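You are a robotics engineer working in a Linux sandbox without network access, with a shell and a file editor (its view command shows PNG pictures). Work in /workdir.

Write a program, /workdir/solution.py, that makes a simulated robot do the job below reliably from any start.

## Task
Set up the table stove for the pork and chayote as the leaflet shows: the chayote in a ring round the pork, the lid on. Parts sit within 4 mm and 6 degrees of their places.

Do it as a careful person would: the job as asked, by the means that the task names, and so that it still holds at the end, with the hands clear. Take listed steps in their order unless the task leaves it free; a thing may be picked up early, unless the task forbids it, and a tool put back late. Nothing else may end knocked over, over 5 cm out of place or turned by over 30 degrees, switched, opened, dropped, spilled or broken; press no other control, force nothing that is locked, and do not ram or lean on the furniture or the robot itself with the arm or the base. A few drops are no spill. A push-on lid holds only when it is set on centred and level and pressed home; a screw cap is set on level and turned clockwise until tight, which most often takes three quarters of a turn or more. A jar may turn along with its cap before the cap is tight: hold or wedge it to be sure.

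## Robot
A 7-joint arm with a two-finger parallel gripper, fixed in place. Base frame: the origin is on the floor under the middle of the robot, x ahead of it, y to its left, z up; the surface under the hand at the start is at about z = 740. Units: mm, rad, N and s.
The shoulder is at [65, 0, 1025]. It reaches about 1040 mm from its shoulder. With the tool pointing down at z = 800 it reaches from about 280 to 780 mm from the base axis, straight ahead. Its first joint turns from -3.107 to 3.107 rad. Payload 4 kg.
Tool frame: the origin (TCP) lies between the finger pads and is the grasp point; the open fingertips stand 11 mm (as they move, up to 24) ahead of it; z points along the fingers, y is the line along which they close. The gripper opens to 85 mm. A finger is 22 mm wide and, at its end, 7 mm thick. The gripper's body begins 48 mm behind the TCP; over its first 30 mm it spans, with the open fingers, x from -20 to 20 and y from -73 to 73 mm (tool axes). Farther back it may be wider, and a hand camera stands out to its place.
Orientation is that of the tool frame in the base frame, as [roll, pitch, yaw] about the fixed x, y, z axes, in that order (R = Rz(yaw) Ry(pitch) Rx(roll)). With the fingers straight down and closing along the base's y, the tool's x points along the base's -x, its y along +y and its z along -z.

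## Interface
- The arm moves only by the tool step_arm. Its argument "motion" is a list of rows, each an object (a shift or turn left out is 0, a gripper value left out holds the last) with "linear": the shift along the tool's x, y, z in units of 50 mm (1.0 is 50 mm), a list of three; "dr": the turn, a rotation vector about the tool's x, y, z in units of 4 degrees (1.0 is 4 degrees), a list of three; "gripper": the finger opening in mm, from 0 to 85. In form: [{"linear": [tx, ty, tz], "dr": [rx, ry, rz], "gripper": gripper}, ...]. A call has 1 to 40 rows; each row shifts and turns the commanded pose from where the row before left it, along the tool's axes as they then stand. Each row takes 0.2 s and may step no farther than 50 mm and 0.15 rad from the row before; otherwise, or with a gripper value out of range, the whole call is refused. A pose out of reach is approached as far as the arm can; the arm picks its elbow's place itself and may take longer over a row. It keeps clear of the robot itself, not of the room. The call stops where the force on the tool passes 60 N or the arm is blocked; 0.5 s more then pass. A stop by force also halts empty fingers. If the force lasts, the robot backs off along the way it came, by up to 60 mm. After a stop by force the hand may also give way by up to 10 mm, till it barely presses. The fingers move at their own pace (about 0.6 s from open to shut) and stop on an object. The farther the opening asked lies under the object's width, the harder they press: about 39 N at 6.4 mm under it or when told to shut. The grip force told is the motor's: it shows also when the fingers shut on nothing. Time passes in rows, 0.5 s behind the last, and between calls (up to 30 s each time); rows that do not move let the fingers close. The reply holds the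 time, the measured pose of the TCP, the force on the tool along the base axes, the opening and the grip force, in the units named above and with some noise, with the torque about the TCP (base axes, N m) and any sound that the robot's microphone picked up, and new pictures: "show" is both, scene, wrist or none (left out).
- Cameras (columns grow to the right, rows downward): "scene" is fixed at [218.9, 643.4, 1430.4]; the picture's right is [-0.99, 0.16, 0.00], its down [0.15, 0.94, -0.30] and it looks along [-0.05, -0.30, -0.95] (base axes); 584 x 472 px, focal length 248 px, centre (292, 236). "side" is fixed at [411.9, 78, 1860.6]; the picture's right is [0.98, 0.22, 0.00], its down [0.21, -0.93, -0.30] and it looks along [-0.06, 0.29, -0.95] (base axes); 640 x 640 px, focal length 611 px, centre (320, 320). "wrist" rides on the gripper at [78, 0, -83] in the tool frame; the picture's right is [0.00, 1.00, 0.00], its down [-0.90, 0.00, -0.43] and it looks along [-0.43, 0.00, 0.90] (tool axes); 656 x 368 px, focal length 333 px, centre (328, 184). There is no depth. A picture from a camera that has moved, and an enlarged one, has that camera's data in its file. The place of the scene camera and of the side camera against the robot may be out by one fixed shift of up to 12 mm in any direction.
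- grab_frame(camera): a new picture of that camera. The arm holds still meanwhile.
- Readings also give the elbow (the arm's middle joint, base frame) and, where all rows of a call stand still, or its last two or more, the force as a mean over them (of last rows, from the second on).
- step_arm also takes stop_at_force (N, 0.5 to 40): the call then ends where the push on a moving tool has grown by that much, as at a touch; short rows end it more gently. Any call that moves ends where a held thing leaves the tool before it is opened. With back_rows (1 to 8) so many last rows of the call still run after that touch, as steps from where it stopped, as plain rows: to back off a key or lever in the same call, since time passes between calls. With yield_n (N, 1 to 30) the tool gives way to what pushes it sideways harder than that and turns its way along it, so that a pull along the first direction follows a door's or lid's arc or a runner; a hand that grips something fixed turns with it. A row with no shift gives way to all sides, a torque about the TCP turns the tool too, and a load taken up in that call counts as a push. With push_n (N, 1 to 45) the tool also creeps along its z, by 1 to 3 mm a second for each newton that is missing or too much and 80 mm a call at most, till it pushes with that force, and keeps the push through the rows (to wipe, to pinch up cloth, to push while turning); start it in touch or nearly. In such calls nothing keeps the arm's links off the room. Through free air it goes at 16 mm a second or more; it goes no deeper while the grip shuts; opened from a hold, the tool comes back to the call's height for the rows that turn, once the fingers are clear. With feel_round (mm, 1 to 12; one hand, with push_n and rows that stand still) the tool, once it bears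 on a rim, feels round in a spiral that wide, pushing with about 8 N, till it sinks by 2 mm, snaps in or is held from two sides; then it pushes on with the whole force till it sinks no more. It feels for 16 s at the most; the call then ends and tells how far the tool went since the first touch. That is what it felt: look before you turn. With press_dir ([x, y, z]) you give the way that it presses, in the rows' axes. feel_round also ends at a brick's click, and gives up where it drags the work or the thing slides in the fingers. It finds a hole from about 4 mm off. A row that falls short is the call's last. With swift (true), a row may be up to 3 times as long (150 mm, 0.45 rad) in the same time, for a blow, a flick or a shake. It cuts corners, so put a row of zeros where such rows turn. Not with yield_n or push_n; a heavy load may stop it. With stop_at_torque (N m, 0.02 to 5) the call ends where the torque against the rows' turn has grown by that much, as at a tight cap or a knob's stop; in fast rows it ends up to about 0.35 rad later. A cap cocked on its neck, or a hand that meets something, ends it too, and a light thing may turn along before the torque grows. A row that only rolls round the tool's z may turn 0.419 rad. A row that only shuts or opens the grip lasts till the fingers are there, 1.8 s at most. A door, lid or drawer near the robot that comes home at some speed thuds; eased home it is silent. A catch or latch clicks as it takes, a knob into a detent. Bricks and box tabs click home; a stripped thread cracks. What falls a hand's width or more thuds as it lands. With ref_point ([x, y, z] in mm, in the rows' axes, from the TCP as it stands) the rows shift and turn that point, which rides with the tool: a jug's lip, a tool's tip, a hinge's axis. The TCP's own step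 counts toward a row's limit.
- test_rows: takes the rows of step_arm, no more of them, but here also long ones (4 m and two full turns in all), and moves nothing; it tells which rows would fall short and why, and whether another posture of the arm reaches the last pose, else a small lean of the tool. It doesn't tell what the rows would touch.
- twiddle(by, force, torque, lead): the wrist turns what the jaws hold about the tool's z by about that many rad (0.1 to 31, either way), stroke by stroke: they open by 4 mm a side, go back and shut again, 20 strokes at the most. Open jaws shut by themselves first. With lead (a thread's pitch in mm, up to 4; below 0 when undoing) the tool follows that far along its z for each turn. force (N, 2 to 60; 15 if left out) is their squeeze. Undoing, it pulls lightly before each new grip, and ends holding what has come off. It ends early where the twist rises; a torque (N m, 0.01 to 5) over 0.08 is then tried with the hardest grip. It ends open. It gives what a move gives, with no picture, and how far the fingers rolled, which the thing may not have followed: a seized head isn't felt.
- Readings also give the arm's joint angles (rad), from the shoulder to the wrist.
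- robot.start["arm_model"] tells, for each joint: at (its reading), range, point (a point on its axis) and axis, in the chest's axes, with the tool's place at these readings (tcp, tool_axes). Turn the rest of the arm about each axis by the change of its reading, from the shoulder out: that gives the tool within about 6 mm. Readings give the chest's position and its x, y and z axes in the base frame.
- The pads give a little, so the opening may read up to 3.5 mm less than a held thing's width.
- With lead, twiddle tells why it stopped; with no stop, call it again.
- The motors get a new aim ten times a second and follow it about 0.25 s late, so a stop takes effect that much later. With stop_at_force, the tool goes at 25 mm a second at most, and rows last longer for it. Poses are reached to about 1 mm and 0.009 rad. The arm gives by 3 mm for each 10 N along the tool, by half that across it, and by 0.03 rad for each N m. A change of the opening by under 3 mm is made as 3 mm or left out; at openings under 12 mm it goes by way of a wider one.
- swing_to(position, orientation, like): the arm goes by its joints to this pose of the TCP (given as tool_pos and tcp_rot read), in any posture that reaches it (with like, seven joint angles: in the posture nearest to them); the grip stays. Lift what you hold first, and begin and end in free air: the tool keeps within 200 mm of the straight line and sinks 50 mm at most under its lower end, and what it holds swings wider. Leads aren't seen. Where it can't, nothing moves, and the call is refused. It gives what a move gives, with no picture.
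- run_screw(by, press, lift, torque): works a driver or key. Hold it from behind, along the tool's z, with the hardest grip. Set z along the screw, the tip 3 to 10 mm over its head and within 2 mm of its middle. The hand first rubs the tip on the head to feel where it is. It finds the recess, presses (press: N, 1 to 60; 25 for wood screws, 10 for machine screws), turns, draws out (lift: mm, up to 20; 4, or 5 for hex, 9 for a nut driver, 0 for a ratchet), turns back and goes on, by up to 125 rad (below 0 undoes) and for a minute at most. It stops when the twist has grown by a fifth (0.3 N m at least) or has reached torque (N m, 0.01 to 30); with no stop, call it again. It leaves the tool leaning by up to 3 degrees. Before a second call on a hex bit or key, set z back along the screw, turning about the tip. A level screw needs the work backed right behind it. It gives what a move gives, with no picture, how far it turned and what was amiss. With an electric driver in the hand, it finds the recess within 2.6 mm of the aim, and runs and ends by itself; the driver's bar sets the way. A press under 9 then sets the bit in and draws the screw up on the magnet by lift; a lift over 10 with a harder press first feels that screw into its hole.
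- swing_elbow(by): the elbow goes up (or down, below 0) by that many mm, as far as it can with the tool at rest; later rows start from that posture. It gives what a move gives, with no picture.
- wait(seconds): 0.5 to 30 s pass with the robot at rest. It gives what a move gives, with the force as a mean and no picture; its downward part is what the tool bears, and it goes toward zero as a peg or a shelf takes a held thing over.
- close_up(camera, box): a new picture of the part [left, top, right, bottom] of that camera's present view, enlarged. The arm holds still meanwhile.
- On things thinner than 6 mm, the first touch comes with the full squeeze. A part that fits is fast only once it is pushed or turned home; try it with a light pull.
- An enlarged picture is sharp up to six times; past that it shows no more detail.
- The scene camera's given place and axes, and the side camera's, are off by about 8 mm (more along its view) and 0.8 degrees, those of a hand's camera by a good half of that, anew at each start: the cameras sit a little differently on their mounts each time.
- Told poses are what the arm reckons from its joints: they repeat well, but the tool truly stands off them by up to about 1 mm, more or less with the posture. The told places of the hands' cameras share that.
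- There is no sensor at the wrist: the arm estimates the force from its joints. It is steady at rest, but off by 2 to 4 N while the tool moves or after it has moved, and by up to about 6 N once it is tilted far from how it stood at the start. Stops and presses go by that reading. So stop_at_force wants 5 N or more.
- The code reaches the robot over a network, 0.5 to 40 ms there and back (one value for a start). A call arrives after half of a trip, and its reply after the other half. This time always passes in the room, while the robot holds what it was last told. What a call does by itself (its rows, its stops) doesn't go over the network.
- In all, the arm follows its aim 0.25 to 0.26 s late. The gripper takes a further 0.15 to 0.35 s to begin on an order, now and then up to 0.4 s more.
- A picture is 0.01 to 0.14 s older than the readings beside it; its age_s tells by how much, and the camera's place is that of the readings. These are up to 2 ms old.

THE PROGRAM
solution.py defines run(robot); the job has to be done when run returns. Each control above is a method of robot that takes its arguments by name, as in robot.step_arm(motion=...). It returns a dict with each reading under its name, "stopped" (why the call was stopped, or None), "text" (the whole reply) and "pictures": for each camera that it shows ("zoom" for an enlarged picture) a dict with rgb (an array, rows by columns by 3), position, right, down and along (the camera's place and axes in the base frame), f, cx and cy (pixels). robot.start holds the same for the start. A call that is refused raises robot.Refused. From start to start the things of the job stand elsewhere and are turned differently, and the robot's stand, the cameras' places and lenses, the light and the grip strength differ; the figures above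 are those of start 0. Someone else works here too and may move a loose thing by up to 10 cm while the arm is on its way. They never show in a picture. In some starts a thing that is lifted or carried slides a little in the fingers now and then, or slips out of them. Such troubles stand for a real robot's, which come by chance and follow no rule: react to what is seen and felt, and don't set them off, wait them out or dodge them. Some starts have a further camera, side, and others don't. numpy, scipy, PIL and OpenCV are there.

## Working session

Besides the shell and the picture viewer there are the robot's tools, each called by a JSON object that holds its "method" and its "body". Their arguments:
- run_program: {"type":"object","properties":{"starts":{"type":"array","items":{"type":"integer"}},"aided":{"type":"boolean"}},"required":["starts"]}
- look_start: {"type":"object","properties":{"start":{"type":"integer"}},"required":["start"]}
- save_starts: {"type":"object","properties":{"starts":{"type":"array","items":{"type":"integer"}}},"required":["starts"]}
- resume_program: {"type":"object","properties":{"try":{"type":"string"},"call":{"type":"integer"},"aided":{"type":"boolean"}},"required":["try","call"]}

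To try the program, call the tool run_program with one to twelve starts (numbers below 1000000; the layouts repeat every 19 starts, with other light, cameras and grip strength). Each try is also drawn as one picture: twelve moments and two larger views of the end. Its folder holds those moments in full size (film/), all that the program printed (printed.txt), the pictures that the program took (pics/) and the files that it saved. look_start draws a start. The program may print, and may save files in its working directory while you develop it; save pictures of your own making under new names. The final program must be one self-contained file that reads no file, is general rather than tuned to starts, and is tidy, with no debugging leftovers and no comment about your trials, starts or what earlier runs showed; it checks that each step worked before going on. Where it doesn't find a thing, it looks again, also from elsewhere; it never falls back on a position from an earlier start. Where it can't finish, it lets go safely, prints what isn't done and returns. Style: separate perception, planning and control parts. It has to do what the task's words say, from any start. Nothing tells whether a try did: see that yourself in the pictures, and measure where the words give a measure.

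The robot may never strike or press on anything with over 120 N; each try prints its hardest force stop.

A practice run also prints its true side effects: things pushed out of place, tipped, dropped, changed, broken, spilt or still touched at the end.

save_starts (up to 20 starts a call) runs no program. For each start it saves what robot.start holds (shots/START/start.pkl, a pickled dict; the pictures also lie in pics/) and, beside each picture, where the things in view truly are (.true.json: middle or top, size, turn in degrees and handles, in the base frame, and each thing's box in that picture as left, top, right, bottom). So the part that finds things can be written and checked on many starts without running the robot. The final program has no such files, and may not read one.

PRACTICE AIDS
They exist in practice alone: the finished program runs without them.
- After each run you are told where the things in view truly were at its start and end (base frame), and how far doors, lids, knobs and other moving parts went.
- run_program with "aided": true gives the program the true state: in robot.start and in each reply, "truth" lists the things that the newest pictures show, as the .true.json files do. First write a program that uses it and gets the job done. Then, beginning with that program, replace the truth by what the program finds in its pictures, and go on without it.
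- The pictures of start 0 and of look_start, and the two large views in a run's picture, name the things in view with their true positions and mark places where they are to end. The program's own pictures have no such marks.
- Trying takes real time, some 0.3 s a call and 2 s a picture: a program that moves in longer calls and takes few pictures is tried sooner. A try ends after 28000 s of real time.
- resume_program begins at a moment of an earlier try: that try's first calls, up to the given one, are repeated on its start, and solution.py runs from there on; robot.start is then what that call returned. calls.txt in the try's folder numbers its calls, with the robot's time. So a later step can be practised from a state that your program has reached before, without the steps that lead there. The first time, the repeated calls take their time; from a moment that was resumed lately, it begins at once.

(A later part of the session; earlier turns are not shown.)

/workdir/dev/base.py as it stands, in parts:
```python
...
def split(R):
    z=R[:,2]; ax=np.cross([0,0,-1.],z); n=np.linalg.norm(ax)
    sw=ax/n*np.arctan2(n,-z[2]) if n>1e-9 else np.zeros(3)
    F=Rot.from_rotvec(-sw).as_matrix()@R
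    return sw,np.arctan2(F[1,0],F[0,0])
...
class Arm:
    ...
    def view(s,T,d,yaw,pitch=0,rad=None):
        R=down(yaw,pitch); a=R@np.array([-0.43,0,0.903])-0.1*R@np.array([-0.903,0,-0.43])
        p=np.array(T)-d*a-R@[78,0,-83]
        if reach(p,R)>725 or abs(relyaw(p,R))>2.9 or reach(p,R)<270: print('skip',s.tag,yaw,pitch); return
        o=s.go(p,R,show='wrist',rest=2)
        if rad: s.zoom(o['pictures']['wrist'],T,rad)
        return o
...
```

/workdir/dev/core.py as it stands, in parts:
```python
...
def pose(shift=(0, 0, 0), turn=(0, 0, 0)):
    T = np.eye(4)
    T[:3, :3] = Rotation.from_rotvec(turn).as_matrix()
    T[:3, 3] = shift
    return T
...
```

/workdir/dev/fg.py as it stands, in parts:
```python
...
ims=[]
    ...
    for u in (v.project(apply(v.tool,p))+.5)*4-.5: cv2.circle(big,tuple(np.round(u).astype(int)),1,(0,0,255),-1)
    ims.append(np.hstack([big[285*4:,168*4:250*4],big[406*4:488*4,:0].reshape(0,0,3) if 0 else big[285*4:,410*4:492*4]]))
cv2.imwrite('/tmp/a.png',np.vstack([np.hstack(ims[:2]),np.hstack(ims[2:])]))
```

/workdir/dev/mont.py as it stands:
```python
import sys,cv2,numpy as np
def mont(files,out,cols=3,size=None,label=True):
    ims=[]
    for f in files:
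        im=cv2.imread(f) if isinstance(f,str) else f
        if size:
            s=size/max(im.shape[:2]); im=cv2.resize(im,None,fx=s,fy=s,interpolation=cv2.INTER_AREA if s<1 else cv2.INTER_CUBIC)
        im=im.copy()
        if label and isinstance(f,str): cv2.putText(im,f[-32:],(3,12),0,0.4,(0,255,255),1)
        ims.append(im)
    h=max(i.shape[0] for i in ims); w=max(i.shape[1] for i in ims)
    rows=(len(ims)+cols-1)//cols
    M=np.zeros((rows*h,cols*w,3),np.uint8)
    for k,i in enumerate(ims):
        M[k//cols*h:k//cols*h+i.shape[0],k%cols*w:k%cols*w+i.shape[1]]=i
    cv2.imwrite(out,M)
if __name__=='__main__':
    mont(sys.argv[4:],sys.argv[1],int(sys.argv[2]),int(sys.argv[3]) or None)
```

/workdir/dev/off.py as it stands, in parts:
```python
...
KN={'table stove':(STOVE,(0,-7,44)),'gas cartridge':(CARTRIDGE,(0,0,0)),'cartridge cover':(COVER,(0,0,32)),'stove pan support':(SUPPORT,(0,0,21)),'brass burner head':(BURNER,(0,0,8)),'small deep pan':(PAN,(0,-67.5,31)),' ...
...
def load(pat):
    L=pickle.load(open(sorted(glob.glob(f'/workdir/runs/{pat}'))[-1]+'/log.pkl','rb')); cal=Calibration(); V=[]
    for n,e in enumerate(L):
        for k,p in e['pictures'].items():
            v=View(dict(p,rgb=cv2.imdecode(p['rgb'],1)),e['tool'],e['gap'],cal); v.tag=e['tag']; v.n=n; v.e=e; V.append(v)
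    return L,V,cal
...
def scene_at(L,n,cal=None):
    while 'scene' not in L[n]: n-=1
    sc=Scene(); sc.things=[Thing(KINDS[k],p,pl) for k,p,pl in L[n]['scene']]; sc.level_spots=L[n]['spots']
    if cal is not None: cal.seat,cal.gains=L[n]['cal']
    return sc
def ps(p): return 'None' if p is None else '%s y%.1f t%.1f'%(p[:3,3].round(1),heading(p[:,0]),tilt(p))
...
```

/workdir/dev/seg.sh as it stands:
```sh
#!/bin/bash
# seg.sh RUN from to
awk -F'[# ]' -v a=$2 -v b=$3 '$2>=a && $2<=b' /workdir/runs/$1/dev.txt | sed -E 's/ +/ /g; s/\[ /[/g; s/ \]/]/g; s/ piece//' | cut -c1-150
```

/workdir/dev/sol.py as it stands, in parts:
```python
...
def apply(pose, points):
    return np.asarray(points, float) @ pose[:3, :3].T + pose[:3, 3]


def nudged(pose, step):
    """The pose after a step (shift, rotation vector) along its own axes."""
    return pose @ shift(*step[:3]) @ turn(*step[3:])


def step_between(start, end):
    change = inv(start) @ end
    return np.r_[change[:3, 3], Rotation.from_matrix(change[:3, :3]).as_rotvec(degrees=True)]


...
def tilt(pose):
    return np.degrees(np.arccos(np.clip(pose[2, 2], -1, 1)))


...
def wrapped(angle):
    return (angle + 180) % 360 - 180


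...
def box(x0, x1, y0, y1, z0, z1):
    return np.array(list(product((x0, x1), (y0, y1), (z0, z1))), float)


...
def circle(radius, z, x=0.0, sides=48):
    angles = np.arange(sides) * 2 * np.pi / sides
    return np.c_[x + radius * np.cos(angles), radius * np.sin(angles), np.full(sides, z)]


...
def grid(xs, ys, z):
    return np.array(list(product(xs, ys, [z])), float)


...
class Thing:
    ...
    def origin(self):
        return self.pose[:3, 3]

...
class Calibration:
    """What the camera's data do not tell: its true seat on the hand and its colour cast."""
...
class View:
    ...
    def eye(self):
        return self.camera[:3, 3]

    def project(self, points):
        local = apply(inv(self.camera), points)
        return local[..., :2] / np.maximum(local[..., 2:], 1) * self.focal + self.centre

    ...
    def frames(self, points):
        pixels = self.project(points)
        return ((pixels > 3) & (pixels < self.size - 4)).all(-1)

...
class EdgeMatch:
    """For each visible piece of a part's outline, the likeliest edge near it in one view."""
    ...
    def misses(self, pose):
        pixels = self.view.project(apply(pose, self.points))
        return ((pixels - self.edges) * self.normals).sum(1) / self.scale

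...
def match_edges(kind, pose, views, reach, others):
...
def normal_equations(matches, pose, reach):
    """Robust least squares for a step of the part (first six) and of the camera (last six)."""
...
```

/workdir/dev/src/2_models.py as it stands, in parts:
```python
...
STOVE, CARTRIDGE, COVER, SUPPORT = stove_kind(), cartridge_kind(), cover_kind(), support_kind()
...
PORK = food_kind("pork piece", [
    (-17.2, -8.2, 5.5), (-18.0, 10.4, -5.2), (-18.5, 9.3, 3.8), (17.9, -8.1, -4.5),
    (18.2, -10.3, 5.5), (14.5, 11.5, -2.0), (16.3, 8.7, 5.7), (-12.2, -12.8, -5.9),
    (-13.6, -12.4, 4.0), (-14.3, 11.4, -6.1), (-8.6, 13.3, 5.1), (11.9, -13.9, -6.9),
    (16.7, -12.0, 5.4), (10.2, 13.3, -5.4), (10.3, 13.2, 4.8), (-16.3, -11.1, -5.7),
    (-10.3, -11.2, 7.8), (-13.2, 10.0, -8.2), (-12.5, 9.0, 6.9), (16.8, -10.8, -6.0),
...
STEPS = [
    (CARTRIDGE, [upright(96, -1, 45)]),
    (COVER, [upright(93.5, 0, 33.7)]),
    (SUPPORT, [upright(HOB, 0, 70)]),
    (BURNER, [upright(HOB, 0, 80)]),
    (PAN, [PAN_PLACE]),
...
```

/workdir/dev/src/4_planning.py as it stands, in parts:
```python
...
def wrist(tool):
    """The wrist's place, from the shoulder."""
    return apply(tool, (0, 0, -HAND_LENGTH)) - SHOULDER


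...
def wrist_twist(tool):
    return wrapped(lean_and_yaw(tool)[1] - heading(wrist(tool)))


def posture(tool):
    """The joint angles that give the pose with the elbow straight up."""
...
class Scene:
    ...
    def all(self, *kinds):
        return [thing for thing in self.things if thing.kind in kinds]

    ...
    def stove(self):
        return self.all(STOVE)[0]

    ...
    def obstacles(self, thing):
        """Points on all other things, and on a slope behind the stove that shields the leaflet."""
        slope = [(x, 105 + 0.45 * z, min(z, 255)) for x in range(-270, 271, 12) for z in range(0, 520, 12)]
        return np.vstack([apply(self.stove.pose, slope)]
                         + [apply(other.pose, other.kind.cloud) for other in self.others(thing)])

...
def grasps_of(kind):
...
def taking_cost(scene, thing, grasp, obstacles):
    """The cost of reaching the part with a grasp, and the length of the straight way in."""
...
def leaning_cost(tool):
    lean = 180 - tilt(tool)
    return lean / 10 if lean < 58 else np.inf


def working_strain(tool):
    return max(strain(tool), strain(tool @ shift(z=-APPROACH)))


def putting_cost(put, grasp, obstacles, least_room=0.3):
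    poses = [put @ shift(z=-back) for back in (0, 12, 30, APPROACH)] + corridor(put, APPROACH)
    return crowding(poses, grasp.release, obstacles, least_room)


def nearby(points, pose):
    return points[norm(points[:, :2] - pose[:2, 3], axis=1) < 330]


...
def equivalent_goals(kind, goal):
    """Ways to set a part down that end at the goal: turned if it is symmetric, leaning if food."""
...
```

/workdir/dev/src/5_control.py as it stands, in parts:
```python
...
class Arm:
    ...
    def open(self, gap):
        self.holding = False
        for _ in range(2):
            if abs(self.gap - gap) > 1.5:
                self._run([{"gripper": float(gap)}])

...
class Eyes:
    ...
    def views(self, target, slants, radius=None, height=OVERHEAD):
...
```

View /tmp/a.png

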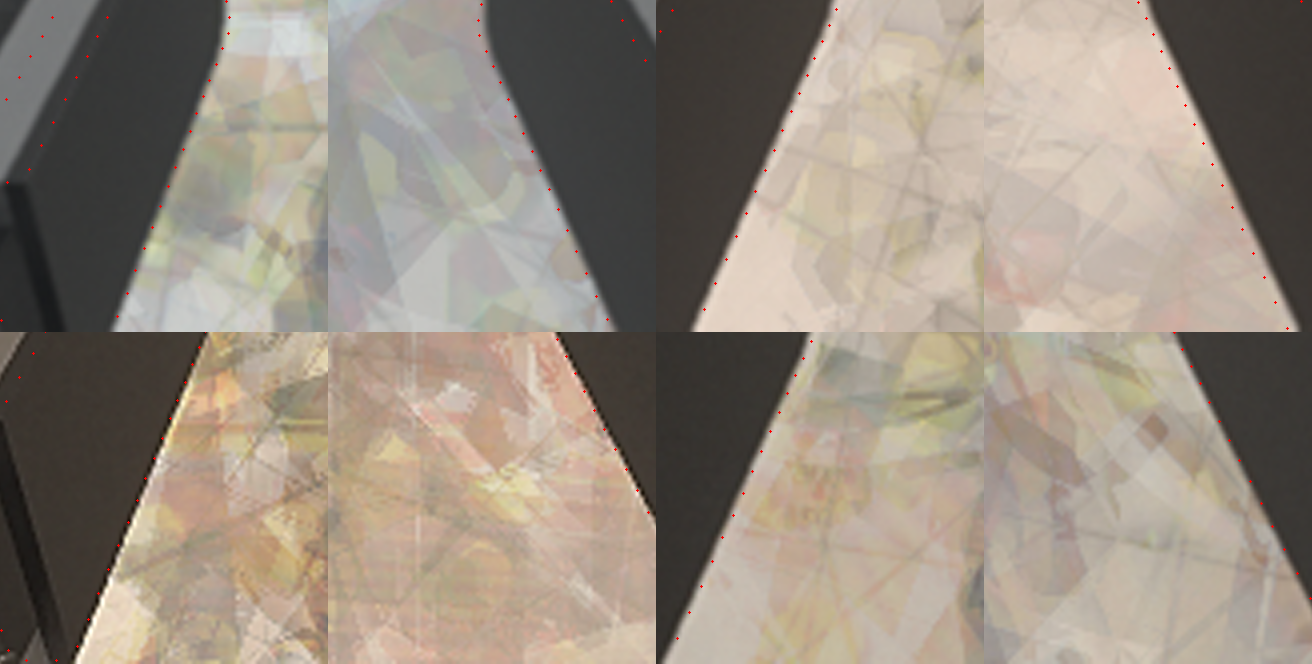

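```bash
cd /workdir/dev; cat b2.py | head -70; cat > /tmp/e.py <<'E'
import re
s=open('fg.py').read()
s=s[:s.index('    ims.append')]+'''    ims.append(np.hstack([big[225*4:,100*4:250*4],big[225*4:,410*4:560*4]]))
cv2.imwrite('/tmp/a.png',np.vstack(ims[:2]))
'''
open('fg.py','w').write(s)
E
python /tmp/e.py; python fg.py
```

```text
from off import *
import sys
KINDS={k.name:k for k in (STOVE,CARTRIDGE,COVER,SUPPORT,BURNER,PAN,LID,CHAYOTE,PORK)}
def eqs(ms,pose,reach):
    A=np.zeros((12,12)); b=np.zeros(12)
    for m in ms:
        r=m.misses(pose); J=m.jacobian(pose); noise=max(.4*reach,.5/m.scale); w=m.trust*m.lengths/10/(noise**2+r**2)
        A+=J.T*w@J; b+=J.T@(w*r)
    return A,b
def joint(eps,cal,passes=(4,2.5,1.5,1,1,0.8,0.8)):
    for reach in passes:
        M=[match_edges(t.kind,t.pose,vs,reach,[o for o in os if o.distance(t.origin)<170]) for t,vs,os in eps]
        for it in range(4):
            N=np.diag(np.repeat([6,.8],3)**-2.); s=np.zeros(6); E=[]
            for (t,_,_),ms in zip(eps,M):
                A,b=eqs(ms,t.pose,reach); C=inv(A[:6,:6]+np.eye(6)*.01); E.append((C,A,b))
                N+=A[6:,6:]-A[6:,:6]@C@A[:6,6:]; s+=b[6:]-A[6:,:6]@C@b[:6]
            st=-np.linalg.solve(N,s); cal.seat=nudged(cal.seat,st)
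            for (t,_,_),(C,A,b) in zip(eps,E): t.pose=nudged(t.pose,-C@(b[:6]+A[:6,6:]@st))
def episodes(L,V):
    out=[]; seen=[]
    for i,v in enumerate(V):
        if v.tag=='transfer' and V[i-1].tag.startswith('inspect') and 'scene' in v.e:
            things=[Thing(KINDS[k],p) for k,p,_ in v.e['scene']]; t=min(things[1:],key=lambda t:t.distance(apply(v.tool,(0,0,68))))
            if any(k is t.kind and norm(o-t.origin)<1.5 for k,o in seen): continue
            seen.append((t.kind,t.origin))
            vs=[w for w in V[i-3:i] if w.tag.startswith('inspect')]+[v]+([V[i+1]] if V[i+1].tag=='transfer' else [])
            out.append((t,vs,[o for o in things if o is not t]))
    return out
def show(name,cal):
    s=step_between(Calibration().seat,cal.seat); tip=apply(inv(CAMERA),(0,0,20))
    print(name,s.round(2).tolist(),'tip',apply(nudged(np.eye(4),s),tip)-tip,'far',apply(nudged(np.eye(4),s),(0,0,370))-(0,0,370))
if __name__=='__main__':
  for pat in sys.argv[1:]:
    L,V,cal=load(pat); n0=[i for i,e in enumerate(L) if e['tag']=='inspect'][0]-1; truth=L[0]['truth']
    cal.seat,cal.gains=L[n0]['cal']; things=[Thing(KINDS[k],p) for k,p,_ in L[n0]['scene']]
    show('stove only',cal)
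    vs=[v for v in V if 0<v.n<=n0]
    sv=[(t,vs,[o for o in things if o is not t]) for t in things if t.kind not in (PAN,LID)]
    t0=time.time(); joint(sv,cal); show('survey %.0fs'%(time.time()-t0),cal); print([terr(t.kind,t.pose,truth).split(' yaw')[0] for t,_,_ in sv][:9])
    ep=[e for e in episodes(L,V) if e[0].kind is not PAN]
    joint(ep,cal); show('picks',cal); print([terr(t.kind,t.pose,truth).split(' yaw')[0] for t,_,_ in ep][:9])
    joint(ep+sv,cal); show('all',cal); print([terr(t.kind,t.pose,truth).split(' yaw')[0] for t,_,_ in sv][:9])
015_start1 85.2 333.1
016_start14 85.1 333.1
016_start15 85.3 333.1
016_start16 85.3 333.1
```

View /tmp/a.png

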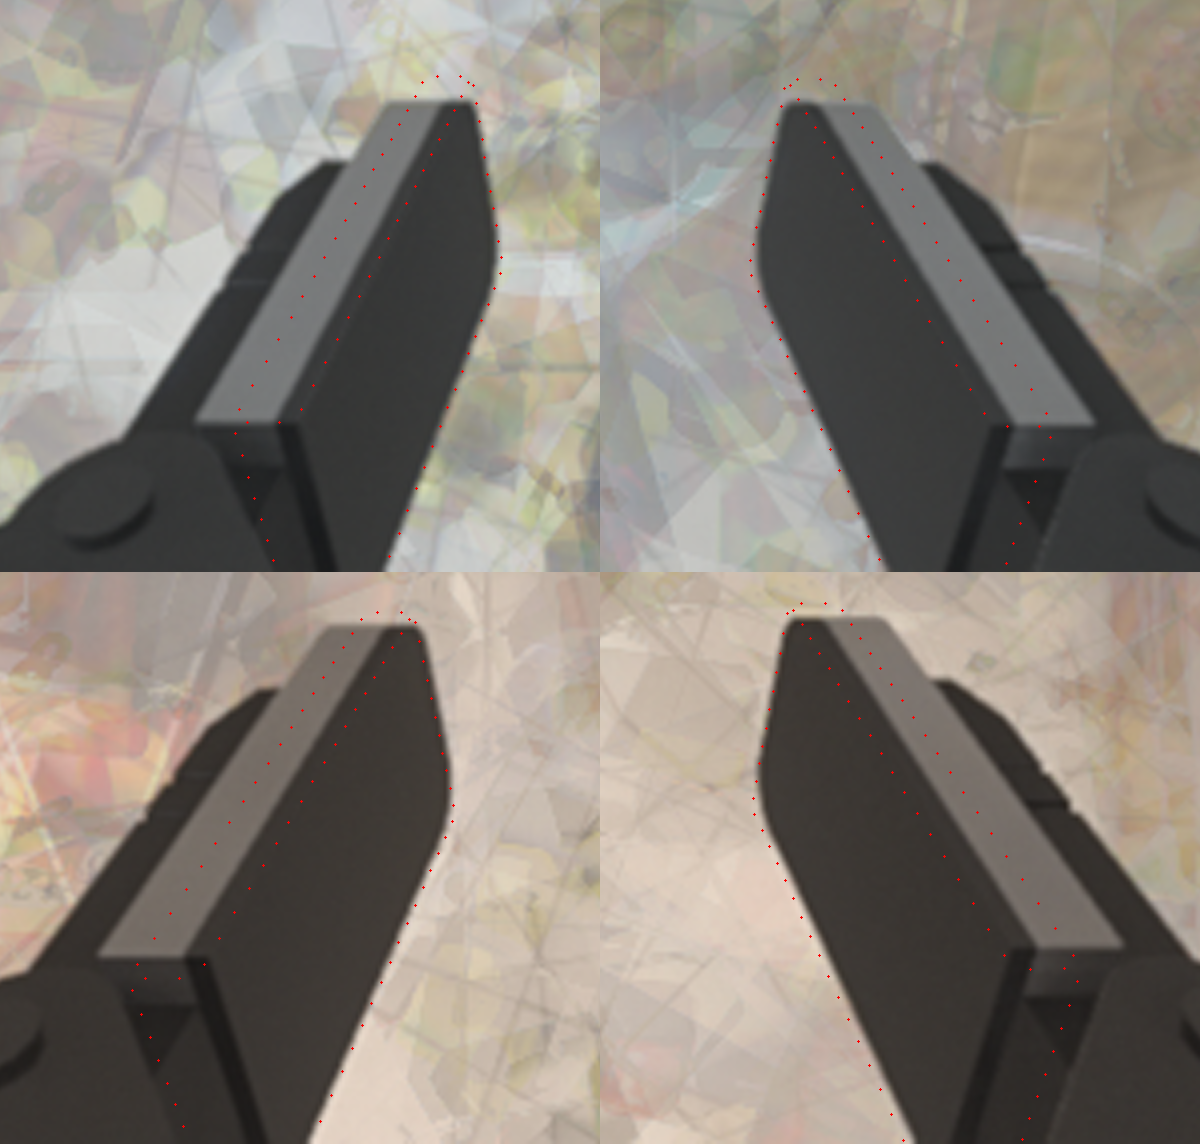

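```bash
cd /workdir/dev; cat > fg.py <<'E'
from off import *
import sol
from scipy.optimize import least_squares
D=[]
for pat in ('015_start1','016_start14','016_start15','016_start16','016_start8'):
    L,V,cal=load(pat); n0=[i for i,e in enumerate(L) if e['tag']=='inspect'][0]-1; sc=scene_at(L,n0,cal)
    truth={}
    D.append((pat,[v for v in V if 0<v.n<=n0],sc,cal,L[0]['truth']))
def make(P,gap=85.2):
    x,y0,y1,z0,z1,xf,yf=P
    loops=[np.array([(x,sg*(gap/2+y),z) for y,z in ((y0,z0),(y1,z0),(y1,z1),(y0,z1))]) for sg in (-1,1)]
    loops+=[np.array([(xf,sg*(gap/2+yf),z) for z in (6,-15)]) for sg in (-1,1)]
    pts=[];sp=[]
    for lp in loops:
        for a,b in zip(lp,np.roll(lp,1,0)):
            n=4 if abs(a[2]-b[2])<1 else 12
            for k in range(n): pts.append(a+(b-a)*(k+1)/(n+1)); sp.append((b-a)/n)
    return np.array(pts),np.array(sp)
P=np.array([11,1.3,7.6,-26.5,9.5,-11,0])
for reach in (2,1.2,.8,.6):
    MS=[]
    for pat,vs,sc,cal,tr in D:
        MS.append([EdgeMatch(v,*make(P),v.tool@getattr(cal,'d',np.eye(4)),reach) for v in vs[::6]])
    def res(q):
        pts,_=make(q[:7]); r=[]
        for k,ms in enumerate(MS):
            d=nudged(np.eye(4),q[7+6*k:13+6*k])
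            for m in ms: m.points=pts; r.append(m.misses(m.view.tool@d)*m.trust)
        return np.concatenate(r+[q[7:]*np.tile([.1,.1,.1,3,3,3],len(D)),[10*(q[0]-11)]])
    q=least_squares(res,np.r_[P,np.zeros(6*len(D))],loss='soft_l1',f_scale=.1).x; P=q[:7]
    for k,d in enumerate(D): d[3].d=nudged(np.eye(4),q[7+6*k:13+6*k])
print(P.round(2).tolist(),np.median(abs(res(q))))
for k,(pat,vs,sc,cal,tr) in enumerate(D):
    E=[]
    for t in sc.things:
        c=[apply(t.pose,KN[u['name']][1])-u['centre'] for u in tr if u['name'] in KN and KN[u['name']][0] is t.kind]
        if c and norm(min(c,key=norm))<6: E.append(min(c,key=norm))
    print(pat,q[7+6*k:13+6*k].round(2).tolist(),'stove z %.1f'%sc.table,'mean err',np.mean(E,0),len(E))
E
python fg.py
```

```text
[11.0, 1.67, 6.83, -26.25, 7.85, -11.22, 0.33] 0.0
015_start1 [-0.31, 0.1, -0.13, 0.09, -0.01, -0.04] stove z 740.8 mean err [ 0.4 -0.   0.4] 16
016_start14 [0.28, 0.29, 0.83, 0.01, -0.06, 0.09] stove z 740.1 mean err [ 0.5  1.6 -1.3] 16
016_start15 [-0.31, 0.22, -0.58, -0.01, -0.03, 0.02] stove z 741.6 mean err [-0.5 -0.6  2. ] 16
016_start16 [-0.22, -0.21, -0.1, 0.0, -0.0, 0.0] stove z 740.0 mean err [-0.4 -0.   0.1] 15
016_start8 [-0.37, 0.0, 0.1, 0.0, 0.02, -0.01] stove z 740.7 mean err [-0.3  0.5 -0.1] 16
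```

```bash
cd /workdir/dev; cat > fg2.py <<'E'
from off import *
exec(open('fg.py').read().split('P=np.array([11')[0].split('from scipy.optimize import least_squares')[1])
PT=make([11.0, 1.67, 6.83, -26.25, 7.85, -11.22, 0.33])
def fit_camera2(things, views, reaches, w):
    calibration, firmness = views[0].calibration, np.repeat((6, 0.8), 3) ** -2
    for reach in reaches:
        matches = [match_edges(t.kind, t.pose, views, reach, set(things) - {t}) for t in things]
        pads=[EdgeMatch(v,*PT,v.tool,reach/2) for v in views if v.frames(apply(v.tool,PT[0])).mean()>.9]
        for _ in range(4):
            total = np.diag(firmness)
            pull, responses = firmness * step_between(Calibration().seat, calibration.seat), []
            for m in pads:
                n,s=normal_equations([m],m.view.tool,reach/2); total+=w*n[6:,6:]; pull+=w*s[6:]
            for thing, found in zip(things, matches):
                normal, slope = normal_equations(found, thing.pose, reach)
                tipping = 1e8 if tilt(thing.pose) < 0.1 else 0.02
                give = inv(normal[:6, :6] + np.diag([0.01, 0.01, 0.05, tipping, tipping, 0.01]))
                responses.append((give @ slope[:6], give @ normal[:6, 6:]))
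                total += normal[6:, 6:] - normal[6:, :6] @ give @ normal[:6, 6:]
                pull += slope[6:] - normal[6:, :6] @ give @ slope[:6]
            step = -np.linalg.solve(total, pull)
            calibration.seat = nudged(calibration.seat, step)
            for thing, (own, coupled) in zip(things, responses):
                thing.pose = nudged(thing.pose, -own - coupled @ step)
for k,(pat,vs,sc,cal,tr) in enumerate(D):
  for w in (0,1):
    if w: fit_camera2(sc.things,vs,(2,1.2,.8,.8),w)
    E=[];F=[]
    for t in sc.things:
        c=[apply(t.pose,KN[u['name']][1])-u['centre'] for u in tr if u['name'] in KN and KN[u['name']][0] is t.kind]
        if c and norm(min(c,key=norm))<6: (F if t.kind.soft else E).append(min(c,key=norm))
    print(pat,w,step_between(Calibration().seat,cal.seat).round(2).tolist(),'stove',E[0],'rigid',np.mean(E,0),'food',np.mean(F,0))
E
time python fg2.py
```

```text
015_start1 0 [-3.52, -1.77, -5.84, 0.28, 0.08, -0.14] stove [ 0.5 -0.5  0.9] rigid [0.7 0.  0.6] food [ 0.2 -0.1  0.3]
015_start1 1 [-3.67, -2.18, -5.82, 0.23, 0.09, -0.14] stove [ 0.4 -0.4  0.8] rigid [0.7 0.  0.5] food [ 0.2 -0.   0.3]
016_start14 0 [0.05, 1.94, 1.55, -0.25, -0.27, 0.58] stove [1.1 1.3 0.1] rigid [ 0.9  1.6 -0.8] food [ 0.3  1.6 -1.6]
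016_start14 1 [-0.26, 2.51, 1.18, -0.18, -0.23, 0.58] stove [1.  1.2 0.5] rigid [ 0.8  1.5 -0.5] food [ 0.2  1.5 -1.5]
016_start15 0 [-4.61, 6.13, 1.03, -0.59, -0.03, 0.47] stove [-0.5 -1.9  1.6] rigid [-0.8 -0.7  1.2] food [-0.2 -0.6  2.5]
016_start15 1 [-4.83, 5.56, 1.33, -0.65, -0.0, 0.48] stove [-0.5 -1.9  1.2] rigid [-0.8 -0.7  0.9] food [-0.2 -0.5  2.4]
016_start16 0 [-1.86, 5.48, 6.58, -0.02, 0.33, 0.56] stove [-0.2 -0.8  0. ] rigid [-0.6 -0.3  0.1] food [-0.4  0.1  0.2]
016_start16 1 [-1.61, 5.18, 6.59, -0.05, 0.3, 0.56] stove [-0.2 -0.8 -0. ] rigid [-0.6 -0.2 -0. ] food [-0.3  0.1  0.2]
016_start8 0 [5.72, -1.72, -1.14, -0.01, -0.16, 0.13] stove [ 0.3 -0.1  0.7] rigid [-0.1  0.7 -0.1] food [-0.4  0.3 -0.2]
016_start8 1 [5.71, -2.1, -1.26, -0.06, -0.16, 0.13] stove [ 0.3 -0.   0.6] rigid [-0.2  0.7 -0.1] food [-0.4  0.3 -0.1]
real	0m31.774s
user	0m28.603s
sys	0m1.277s
```

```bash
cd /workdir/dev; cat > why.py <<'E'
from off import *
from collections import Counter
def why(sc,t,goals):
    ob=sc.obstacles(t); C=Counter(); ar=nearby(ob,t.pose); ok=[]
    for g in grasps_of(t.kind):
        take=t.pose@g.pose
        if leaning_cost(take)==np.inf: C['lean']+=1; continue
        if working_strain(take)==np.inf: C['strain']+=1; continue
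        if taking_cost(sc,t,g,ar)[0]==np.inf: C['take']+=1; continue
        ok.append(g)
    for g in ok[::max(1,len(ok)//12)]:
        for _,goal in goals[:12]:
            put=goal@g.pose
            C['p_lean' if leaning_cost(put)==np.inf else 'p_strain' if working_strain(put)==np.inf else 'p_crowd' if putting_cost(put,g,nearby(ob,goal))==np.inf else 'ok']+=1
    print(t.kind.name,ps(t.pose),len(ok),dict(C)); return ok
if __name__=='__main__':
    L,V,cal=load('016_start15'); sc=scene_at(L,122,cal); t=sc.all(COVER)[0]; goal=sc.stove.pose@dict(STEPS)[COVER][0]
    why(sc,t,[(0,goal)]); print(ps(goal))
    for g in grasps_of(COVER):
        if g.cost<1.01: print([ (round(wrist_twist(p)),round(norm(wrist(p)))) for p in (t.pose@g.pose,goal@g.pose)])
    L,V,cal=load('016_start14')
    for n in (643,656):
        sc=scene_at(L,n,cal); print(n,ps(sc.stove.pose),sc.level_spots)
        for t in sc.all(PORK): why(sc,t,equivalent_goals(PORK,sc.stove.pose@dict(STEPS)[PORK][2]))
        print([(t.kind.name[:4],t.origin.round()) for t in sc.things if not t.placed])
E
python why.py; ./seg.sh 016_start14 625 662
```

```text
cartridge cover [ 337.  -448.4  749.3] y28.9 t5.7 9 {'strain': 13, 'p_strain': 9}
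[556.6 -44.6 775.3] y-91.8 t0.0
[(179, 554), (6, 519)]
[(179, 588), (6, 485)]
[(179, 520), (5, 552)]
[(-1, 554), (-174, 519)]
[(-1, 520), (-175, 552)]
[(-1, 588), (-174, 485)]
643 [427.7 594.8 742.9] y-44.8 t0.0 [array([479.2, 245.9, 750.1]), array([747.9, 256.1, 750.1])]
pork piece [409.3 648.2 865.3] y135.2 t0.0 12 {'strain': 168, 'lean': 408, 'take': 36, 'p_strain': 138, 'ok': 6}
pork piece [366.4 639.2 865.3] y76.6 t0.0 0 {'strain': 138, 'lean': 408, 'take': 78}
pork piece [268.  328.3 752.5] y44.4 t35.7 36 {'strain': 162, 'lean': 408, 'take': 18, 'p_lean': 14, 'p_strain': 130}
[('lid', array([638., 372., 749.])), ('pork', array([268., 328., 753.]))]
656 [427.7 594.8 742.9] y-44.8 t0.0 [array([479.2, 245.9, 750.1]), array([747.9, 256.1, 750.1])]
pork piece [409.2 648.1 865.3] y135.1 t0.0 12 {'strain': 164, 'lean': 408, 'take': 40, 'p_strain': 138, 'ok': 6}
pork piece [366.3 638.5 865.2] y-105.7 t0.0 6 {'strain': 150, 'lean': 408, 'take': 60, 'ok': 72}
pork piece [268.  328.3 752.6] y43.6 t35.2 30 {'strain': 174, 'lean': 396, 'take': 24, 'p_lean': 21, 'p_strain': 159}
[('lid', array([638., 372., 749.])), ('pork', array([268., 328., 753.]))]
#626 glance pork pi 0.86 [-0.4 1.6 1.3 -0.9 0.4 -1.4]
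#626 put change [-1.6 -0.6 0.5 0.2 -0.4 0.2] hold ERR [-44.3 -16. 59.8] yaw 119.7 tilt 8/0
#628 set_down [-0.2 -0. 0.8] 33.7 9.7 [-1.0, -1.5, 0.2]
#637 find_food pork 0.73 [409.5 647.9 865.1] y135.5 t0.0 ERR [0.5 0.9 -0.9] yaw -0.5 tilt 0/0
#637 find_food chayote 0.69 [343.9 677.9 871.3] y-137.6 t0.0 ERR [0.9 0.9 0.3] yaw -0.6 tilt 0/0
#637 find_food pork 0.67 [366.5 638.5 865.2] y-105.9 t0.0 ERR [-42.5 -8.5 -0.8] yaw 118.1 tilt 0/0
#637 stands pan 0.62 [0.7 -0.6 -0.2 -0. 0. -0.2]
#637 => misfit 2.5 1.1 [-1.1 0.4 -3.4] ERR [-42.5 -8.5 -0.8] yaw 118.1 tilt 0/0 [79, 91, 84, 71, 67, 80, 84, 79, 76, 66] 
#643 find_food chayote 0.67 [343.8 678.1 871.3] y-137.5 t0.0 ERR [0.8 1.1 0.3] yaw -0.5 tilt 0/0
#643 find_food pork 0.71 [366.4 639.2 865.3] y76.6 t0.0 ERR [-42.6 -7.8 -0.7] yaw -59.4 tilt 0/0
#643 inspect pork [74, 66, 89, 69] [366.4 639.2 865.3] y76.6 t0.0 ERR [-42.6 -7.8 -0.7] yaw -59.4 tilt 0/0
#643 NOPLAN pork [366.4 639.2 865.3] y76.6 t0.0 35 0.6s
#649 find_food pork 0.75 [366.3 638.5 865.2] y-105.7 t0.0 ERR [-42.7 -8.5 -0.8] yaw 118.3 tilt 0/0
#649 inspect pork [76, 72, 88, 65] [366.3 638.5 865.2] y-105.7 t0.0 ERR [-42.7 -8.5 -0.8] yaw 118.3 tilt 0/0
#656 inspect pork [78] [268. 328.3 752.6] y43.6 t35.2 ERR [1. 1.3 -2.4] yaw 0.6 tilt 35/32
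#656 NOPLAN pork [268. 328.3 752.6] y43.6 t35.2 35 0.2s
#656 NOPLAN pork [268. 328.3 752.6] y43.6 t35.2 0 0.0s
#662 find_food pork 0.70 [268. 328.1 752.] y44.6 t36.6 ERR [1. 1.1 -3.] yaw 1.6 tilt 37/32
#662 inspect pork [69] [268. 328.1 752.] y44.6 t36.6 ERR [1. 1.1 -3.] yaw 1.6 tilt 37/32
#662 NOPLAN pork [268. 328.1 752.] y44.6 t36.6 35 0.2s
#662 NOPLAN pork [268. 328.1 752.] y44.6 t36.6 0 0.0s
```

```bash
cd /workdir/dev; cat > /tmp/t.py <<'E'
from off import *
L,V,cal=load('016_start14')
am=L[0]['arm_model']; print(type(am)); 
for j in (am['joints'] if isinstance(am,dict) else am): print(j)
for pat in ('016_start14','016_start16','016_start8'):
    L,V,cal=load(pat)
    J=np.array([np.degrees(e['joint angles']) for e in L if 'joint angles' in e]); print(J.min(0),J.max(0))
    D=np.array([wrapped(np.degrees(e['joint angles'])-posture(e['tool'])) for e in L[3:] if 'joint angles' in e]); print('dev from posture',np.percentile(abs(D),[50,95,100],axis=0))
E
cp /tmp/t.py t3.py; python t3.py
```

```text
<class 'dict'>Traceback (most recent call last):
  File "/workdir/dev/t3.py", line 4, in <module>
    for j in (am['joints'] if isinstance(am,dict) else am): print(j)
              ~~^^^^^^^^^^
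KeyError: 'joints'
```

```bash
cd /workdir/dev; sed -i "s/^for j in (am.*/print(str(am)[:1300])/" t3.py; python t3.py
```

```text
<class 'dict'>
{'at': [-0.47665, 0.44087, -1.23308, 1.40464, 0.41469, 1.579, 2.42548], 'range': [[-3.05433, 3.05433], [-2.19911, 2.19911], [-3.05433, 3.05433], [0.03491, 2.53073], [-3.05433, 3.05433], [-2.04204, 2.04204], [-3.05433, 3.05433]], 'point': [[60.0, 0.0, -128.4], [57.5, -4.8, 0.0], [134.4, -51.6, 190.3], [210.3, -88.5, 383.1], [363.2, 53.2, 387.8], [442.8, 123.1, 388.8], [443.0, 123.4, 221.4]], 'axis': [[0.0, 0.0, 1.0], [0.4589, 0.8885, 0.0], [-0.3792, 0.1958, -0.9044], [-0.6061, 0.6859, 0.4027], [-0.7523, -0.6588, -0.0102], [-0.6588, 0.7523, -0.0002], [-0.0017, -0.0011, 1.0]], 'slides': [False, False, False, False, False, False, False], 'tcp': [443.2, 123.6, 79.3], 'tool_axes': [[-1.0, -0.0032, -0.0017], [-0.0032, 1.0, 0.0011], [0.0017, 0.0011, -1.0]]}
[ -31.7  -51.5 -132.4   18.7  -63.2    2.7 -152.2] [146.9  77.  116.  135.2  72.1 109.8 147.1]
dev from posture [[  9.6   1.3  22.3   0.6  15.2   1.5   8.1]
 [ 43.8  10.7  62.6   1.5  52.8  12.1  31.2]
 [138.2  78.5 132.4   1.7  71.3  40.1  59.5]]
[-112.3  -52.3 -141.1   20.3  -68.8    2.9 -152.6] [148.2  69.3 114.1 137.7  71.5 117.4 140. ]
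dev from posture [[  9.4   0.6  15.3   0.4   9.1   1.    6.8]
 [ 51.2  15.4  68.5   1.4  48.7  11.   32.9]
 [145.4  82.7 141.1   1.8  73.7  16.7  69.8]]
[ -32.4  -53.9 -134.    17.4  -49.4    2.5 -153.5] [160.6  75.7 125.3 136.8  82.1 111.1 169. ]
dev from posture [[  8.5   0.9  19.5   0.6  12.5   1.2   7.2]
 [ 40.2   9.1  59.4   1.4  45.3   9.   30.8]
 [156.4  92.1 134.    1.8  80.9  29.2  71.2]]
```

```bash
cd /workdir/dev; for r in 016_start8 016_start16 016_start14 016_start15; do grep -A9 "TRANSFER gas" ../runs/$r/dev.txt | grep -E "TRANSFER|set_down|stands" | sed -E 's/ +/ /g' | cut -c1-140; done; cat > t3.py <<'E'
from off import *
L,V,cal=load('016_start16'); sc=scene_at(L,80,cal)
vs=[v for v in V if v.tag=='_find_stove']
ims=[]
for v in (vs[1],vs[2]):
    u=v.project(apply(sc.stove.pose,box(30,150,-95,95,0,60))); lo=u.min(0)-5; s=700/((u.max(0)+5-lo).max())
    im=cv2.warpAffine(v.rgb[...,::-1].copy(),np.array([[s,0,-lo[0]*s],[0,s,-lo[1]*s]]),(700,700),flags=cv2.INTER_CUBIC)
    im=(255*(im/255)**.6).astype(np.uint8)
    for x,z in ((135,40),(138.5,40),(142,32.5)):
        for p in (v.project(apply(sc.stove.pose,grid([x],range(-88,89,22),z)))-lo)*s: cv2.circle(im,tuple(np.round(p).astype(int)),1,(0,0,255),-1)
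    ims.append(im)
mont(ims,'/tmp/a.png',2)
E
python t3.py
```

```text
#80 TRANSFER gas cartridge cost 4.4/0.8 w 66.6 open 85 lean 8/8 reach 643/703 [ 1.8 12. 12.7] 55.0
#93 set_down [ 0.9 0.6 -1.3] 66.0 44.7 [0.2, -1.1, 6.3]
#102 stands stove 0.78 [ 0.3 -0.2 0.5 -0. -0. -0.1]
#87 TRANSFER gas cartridge cost 3.3/0.8 w 66.6 open 85 lean 8/8 reach 574/547 [ 1.8 12. 12.7] 55.0
#99 set_down [-0.2 0.2 1.2] 65.1 43.5 [-1.2, -1.1, 1.4]
#108 stands stove 0.77 [ 0.2 0.1 0.6 -0. -0. -0. ]
#87 TRANSFER gas cartridge cost 3.3/0.8 w 66.6 open 85 lean 8/8 reach 606/697 [ 1.8 12. 12.7] 55.0
#99 set_down [-0.2 0.2 0.3] 65.2 40.0 [-0.6, 0.0, 0.2]
#108 stands stove 0.72 [ 0.4 -0.3 0.5 -0. -0. -0. ]
#95 TRANSFER gas cartridge cost 3.3/0.8 w 66.6 open 85 lean 8/8 reach 408/521 [ 1.8 12. 12.7] 55.0
#107 set_down [ 0.8 0.2 -0.8] 65.3 35.9 [0.1, 2.4, 1.1]
#116 stands stove 0.73 [-0.1 0. 0.1 -0. 0. 0. ]
```

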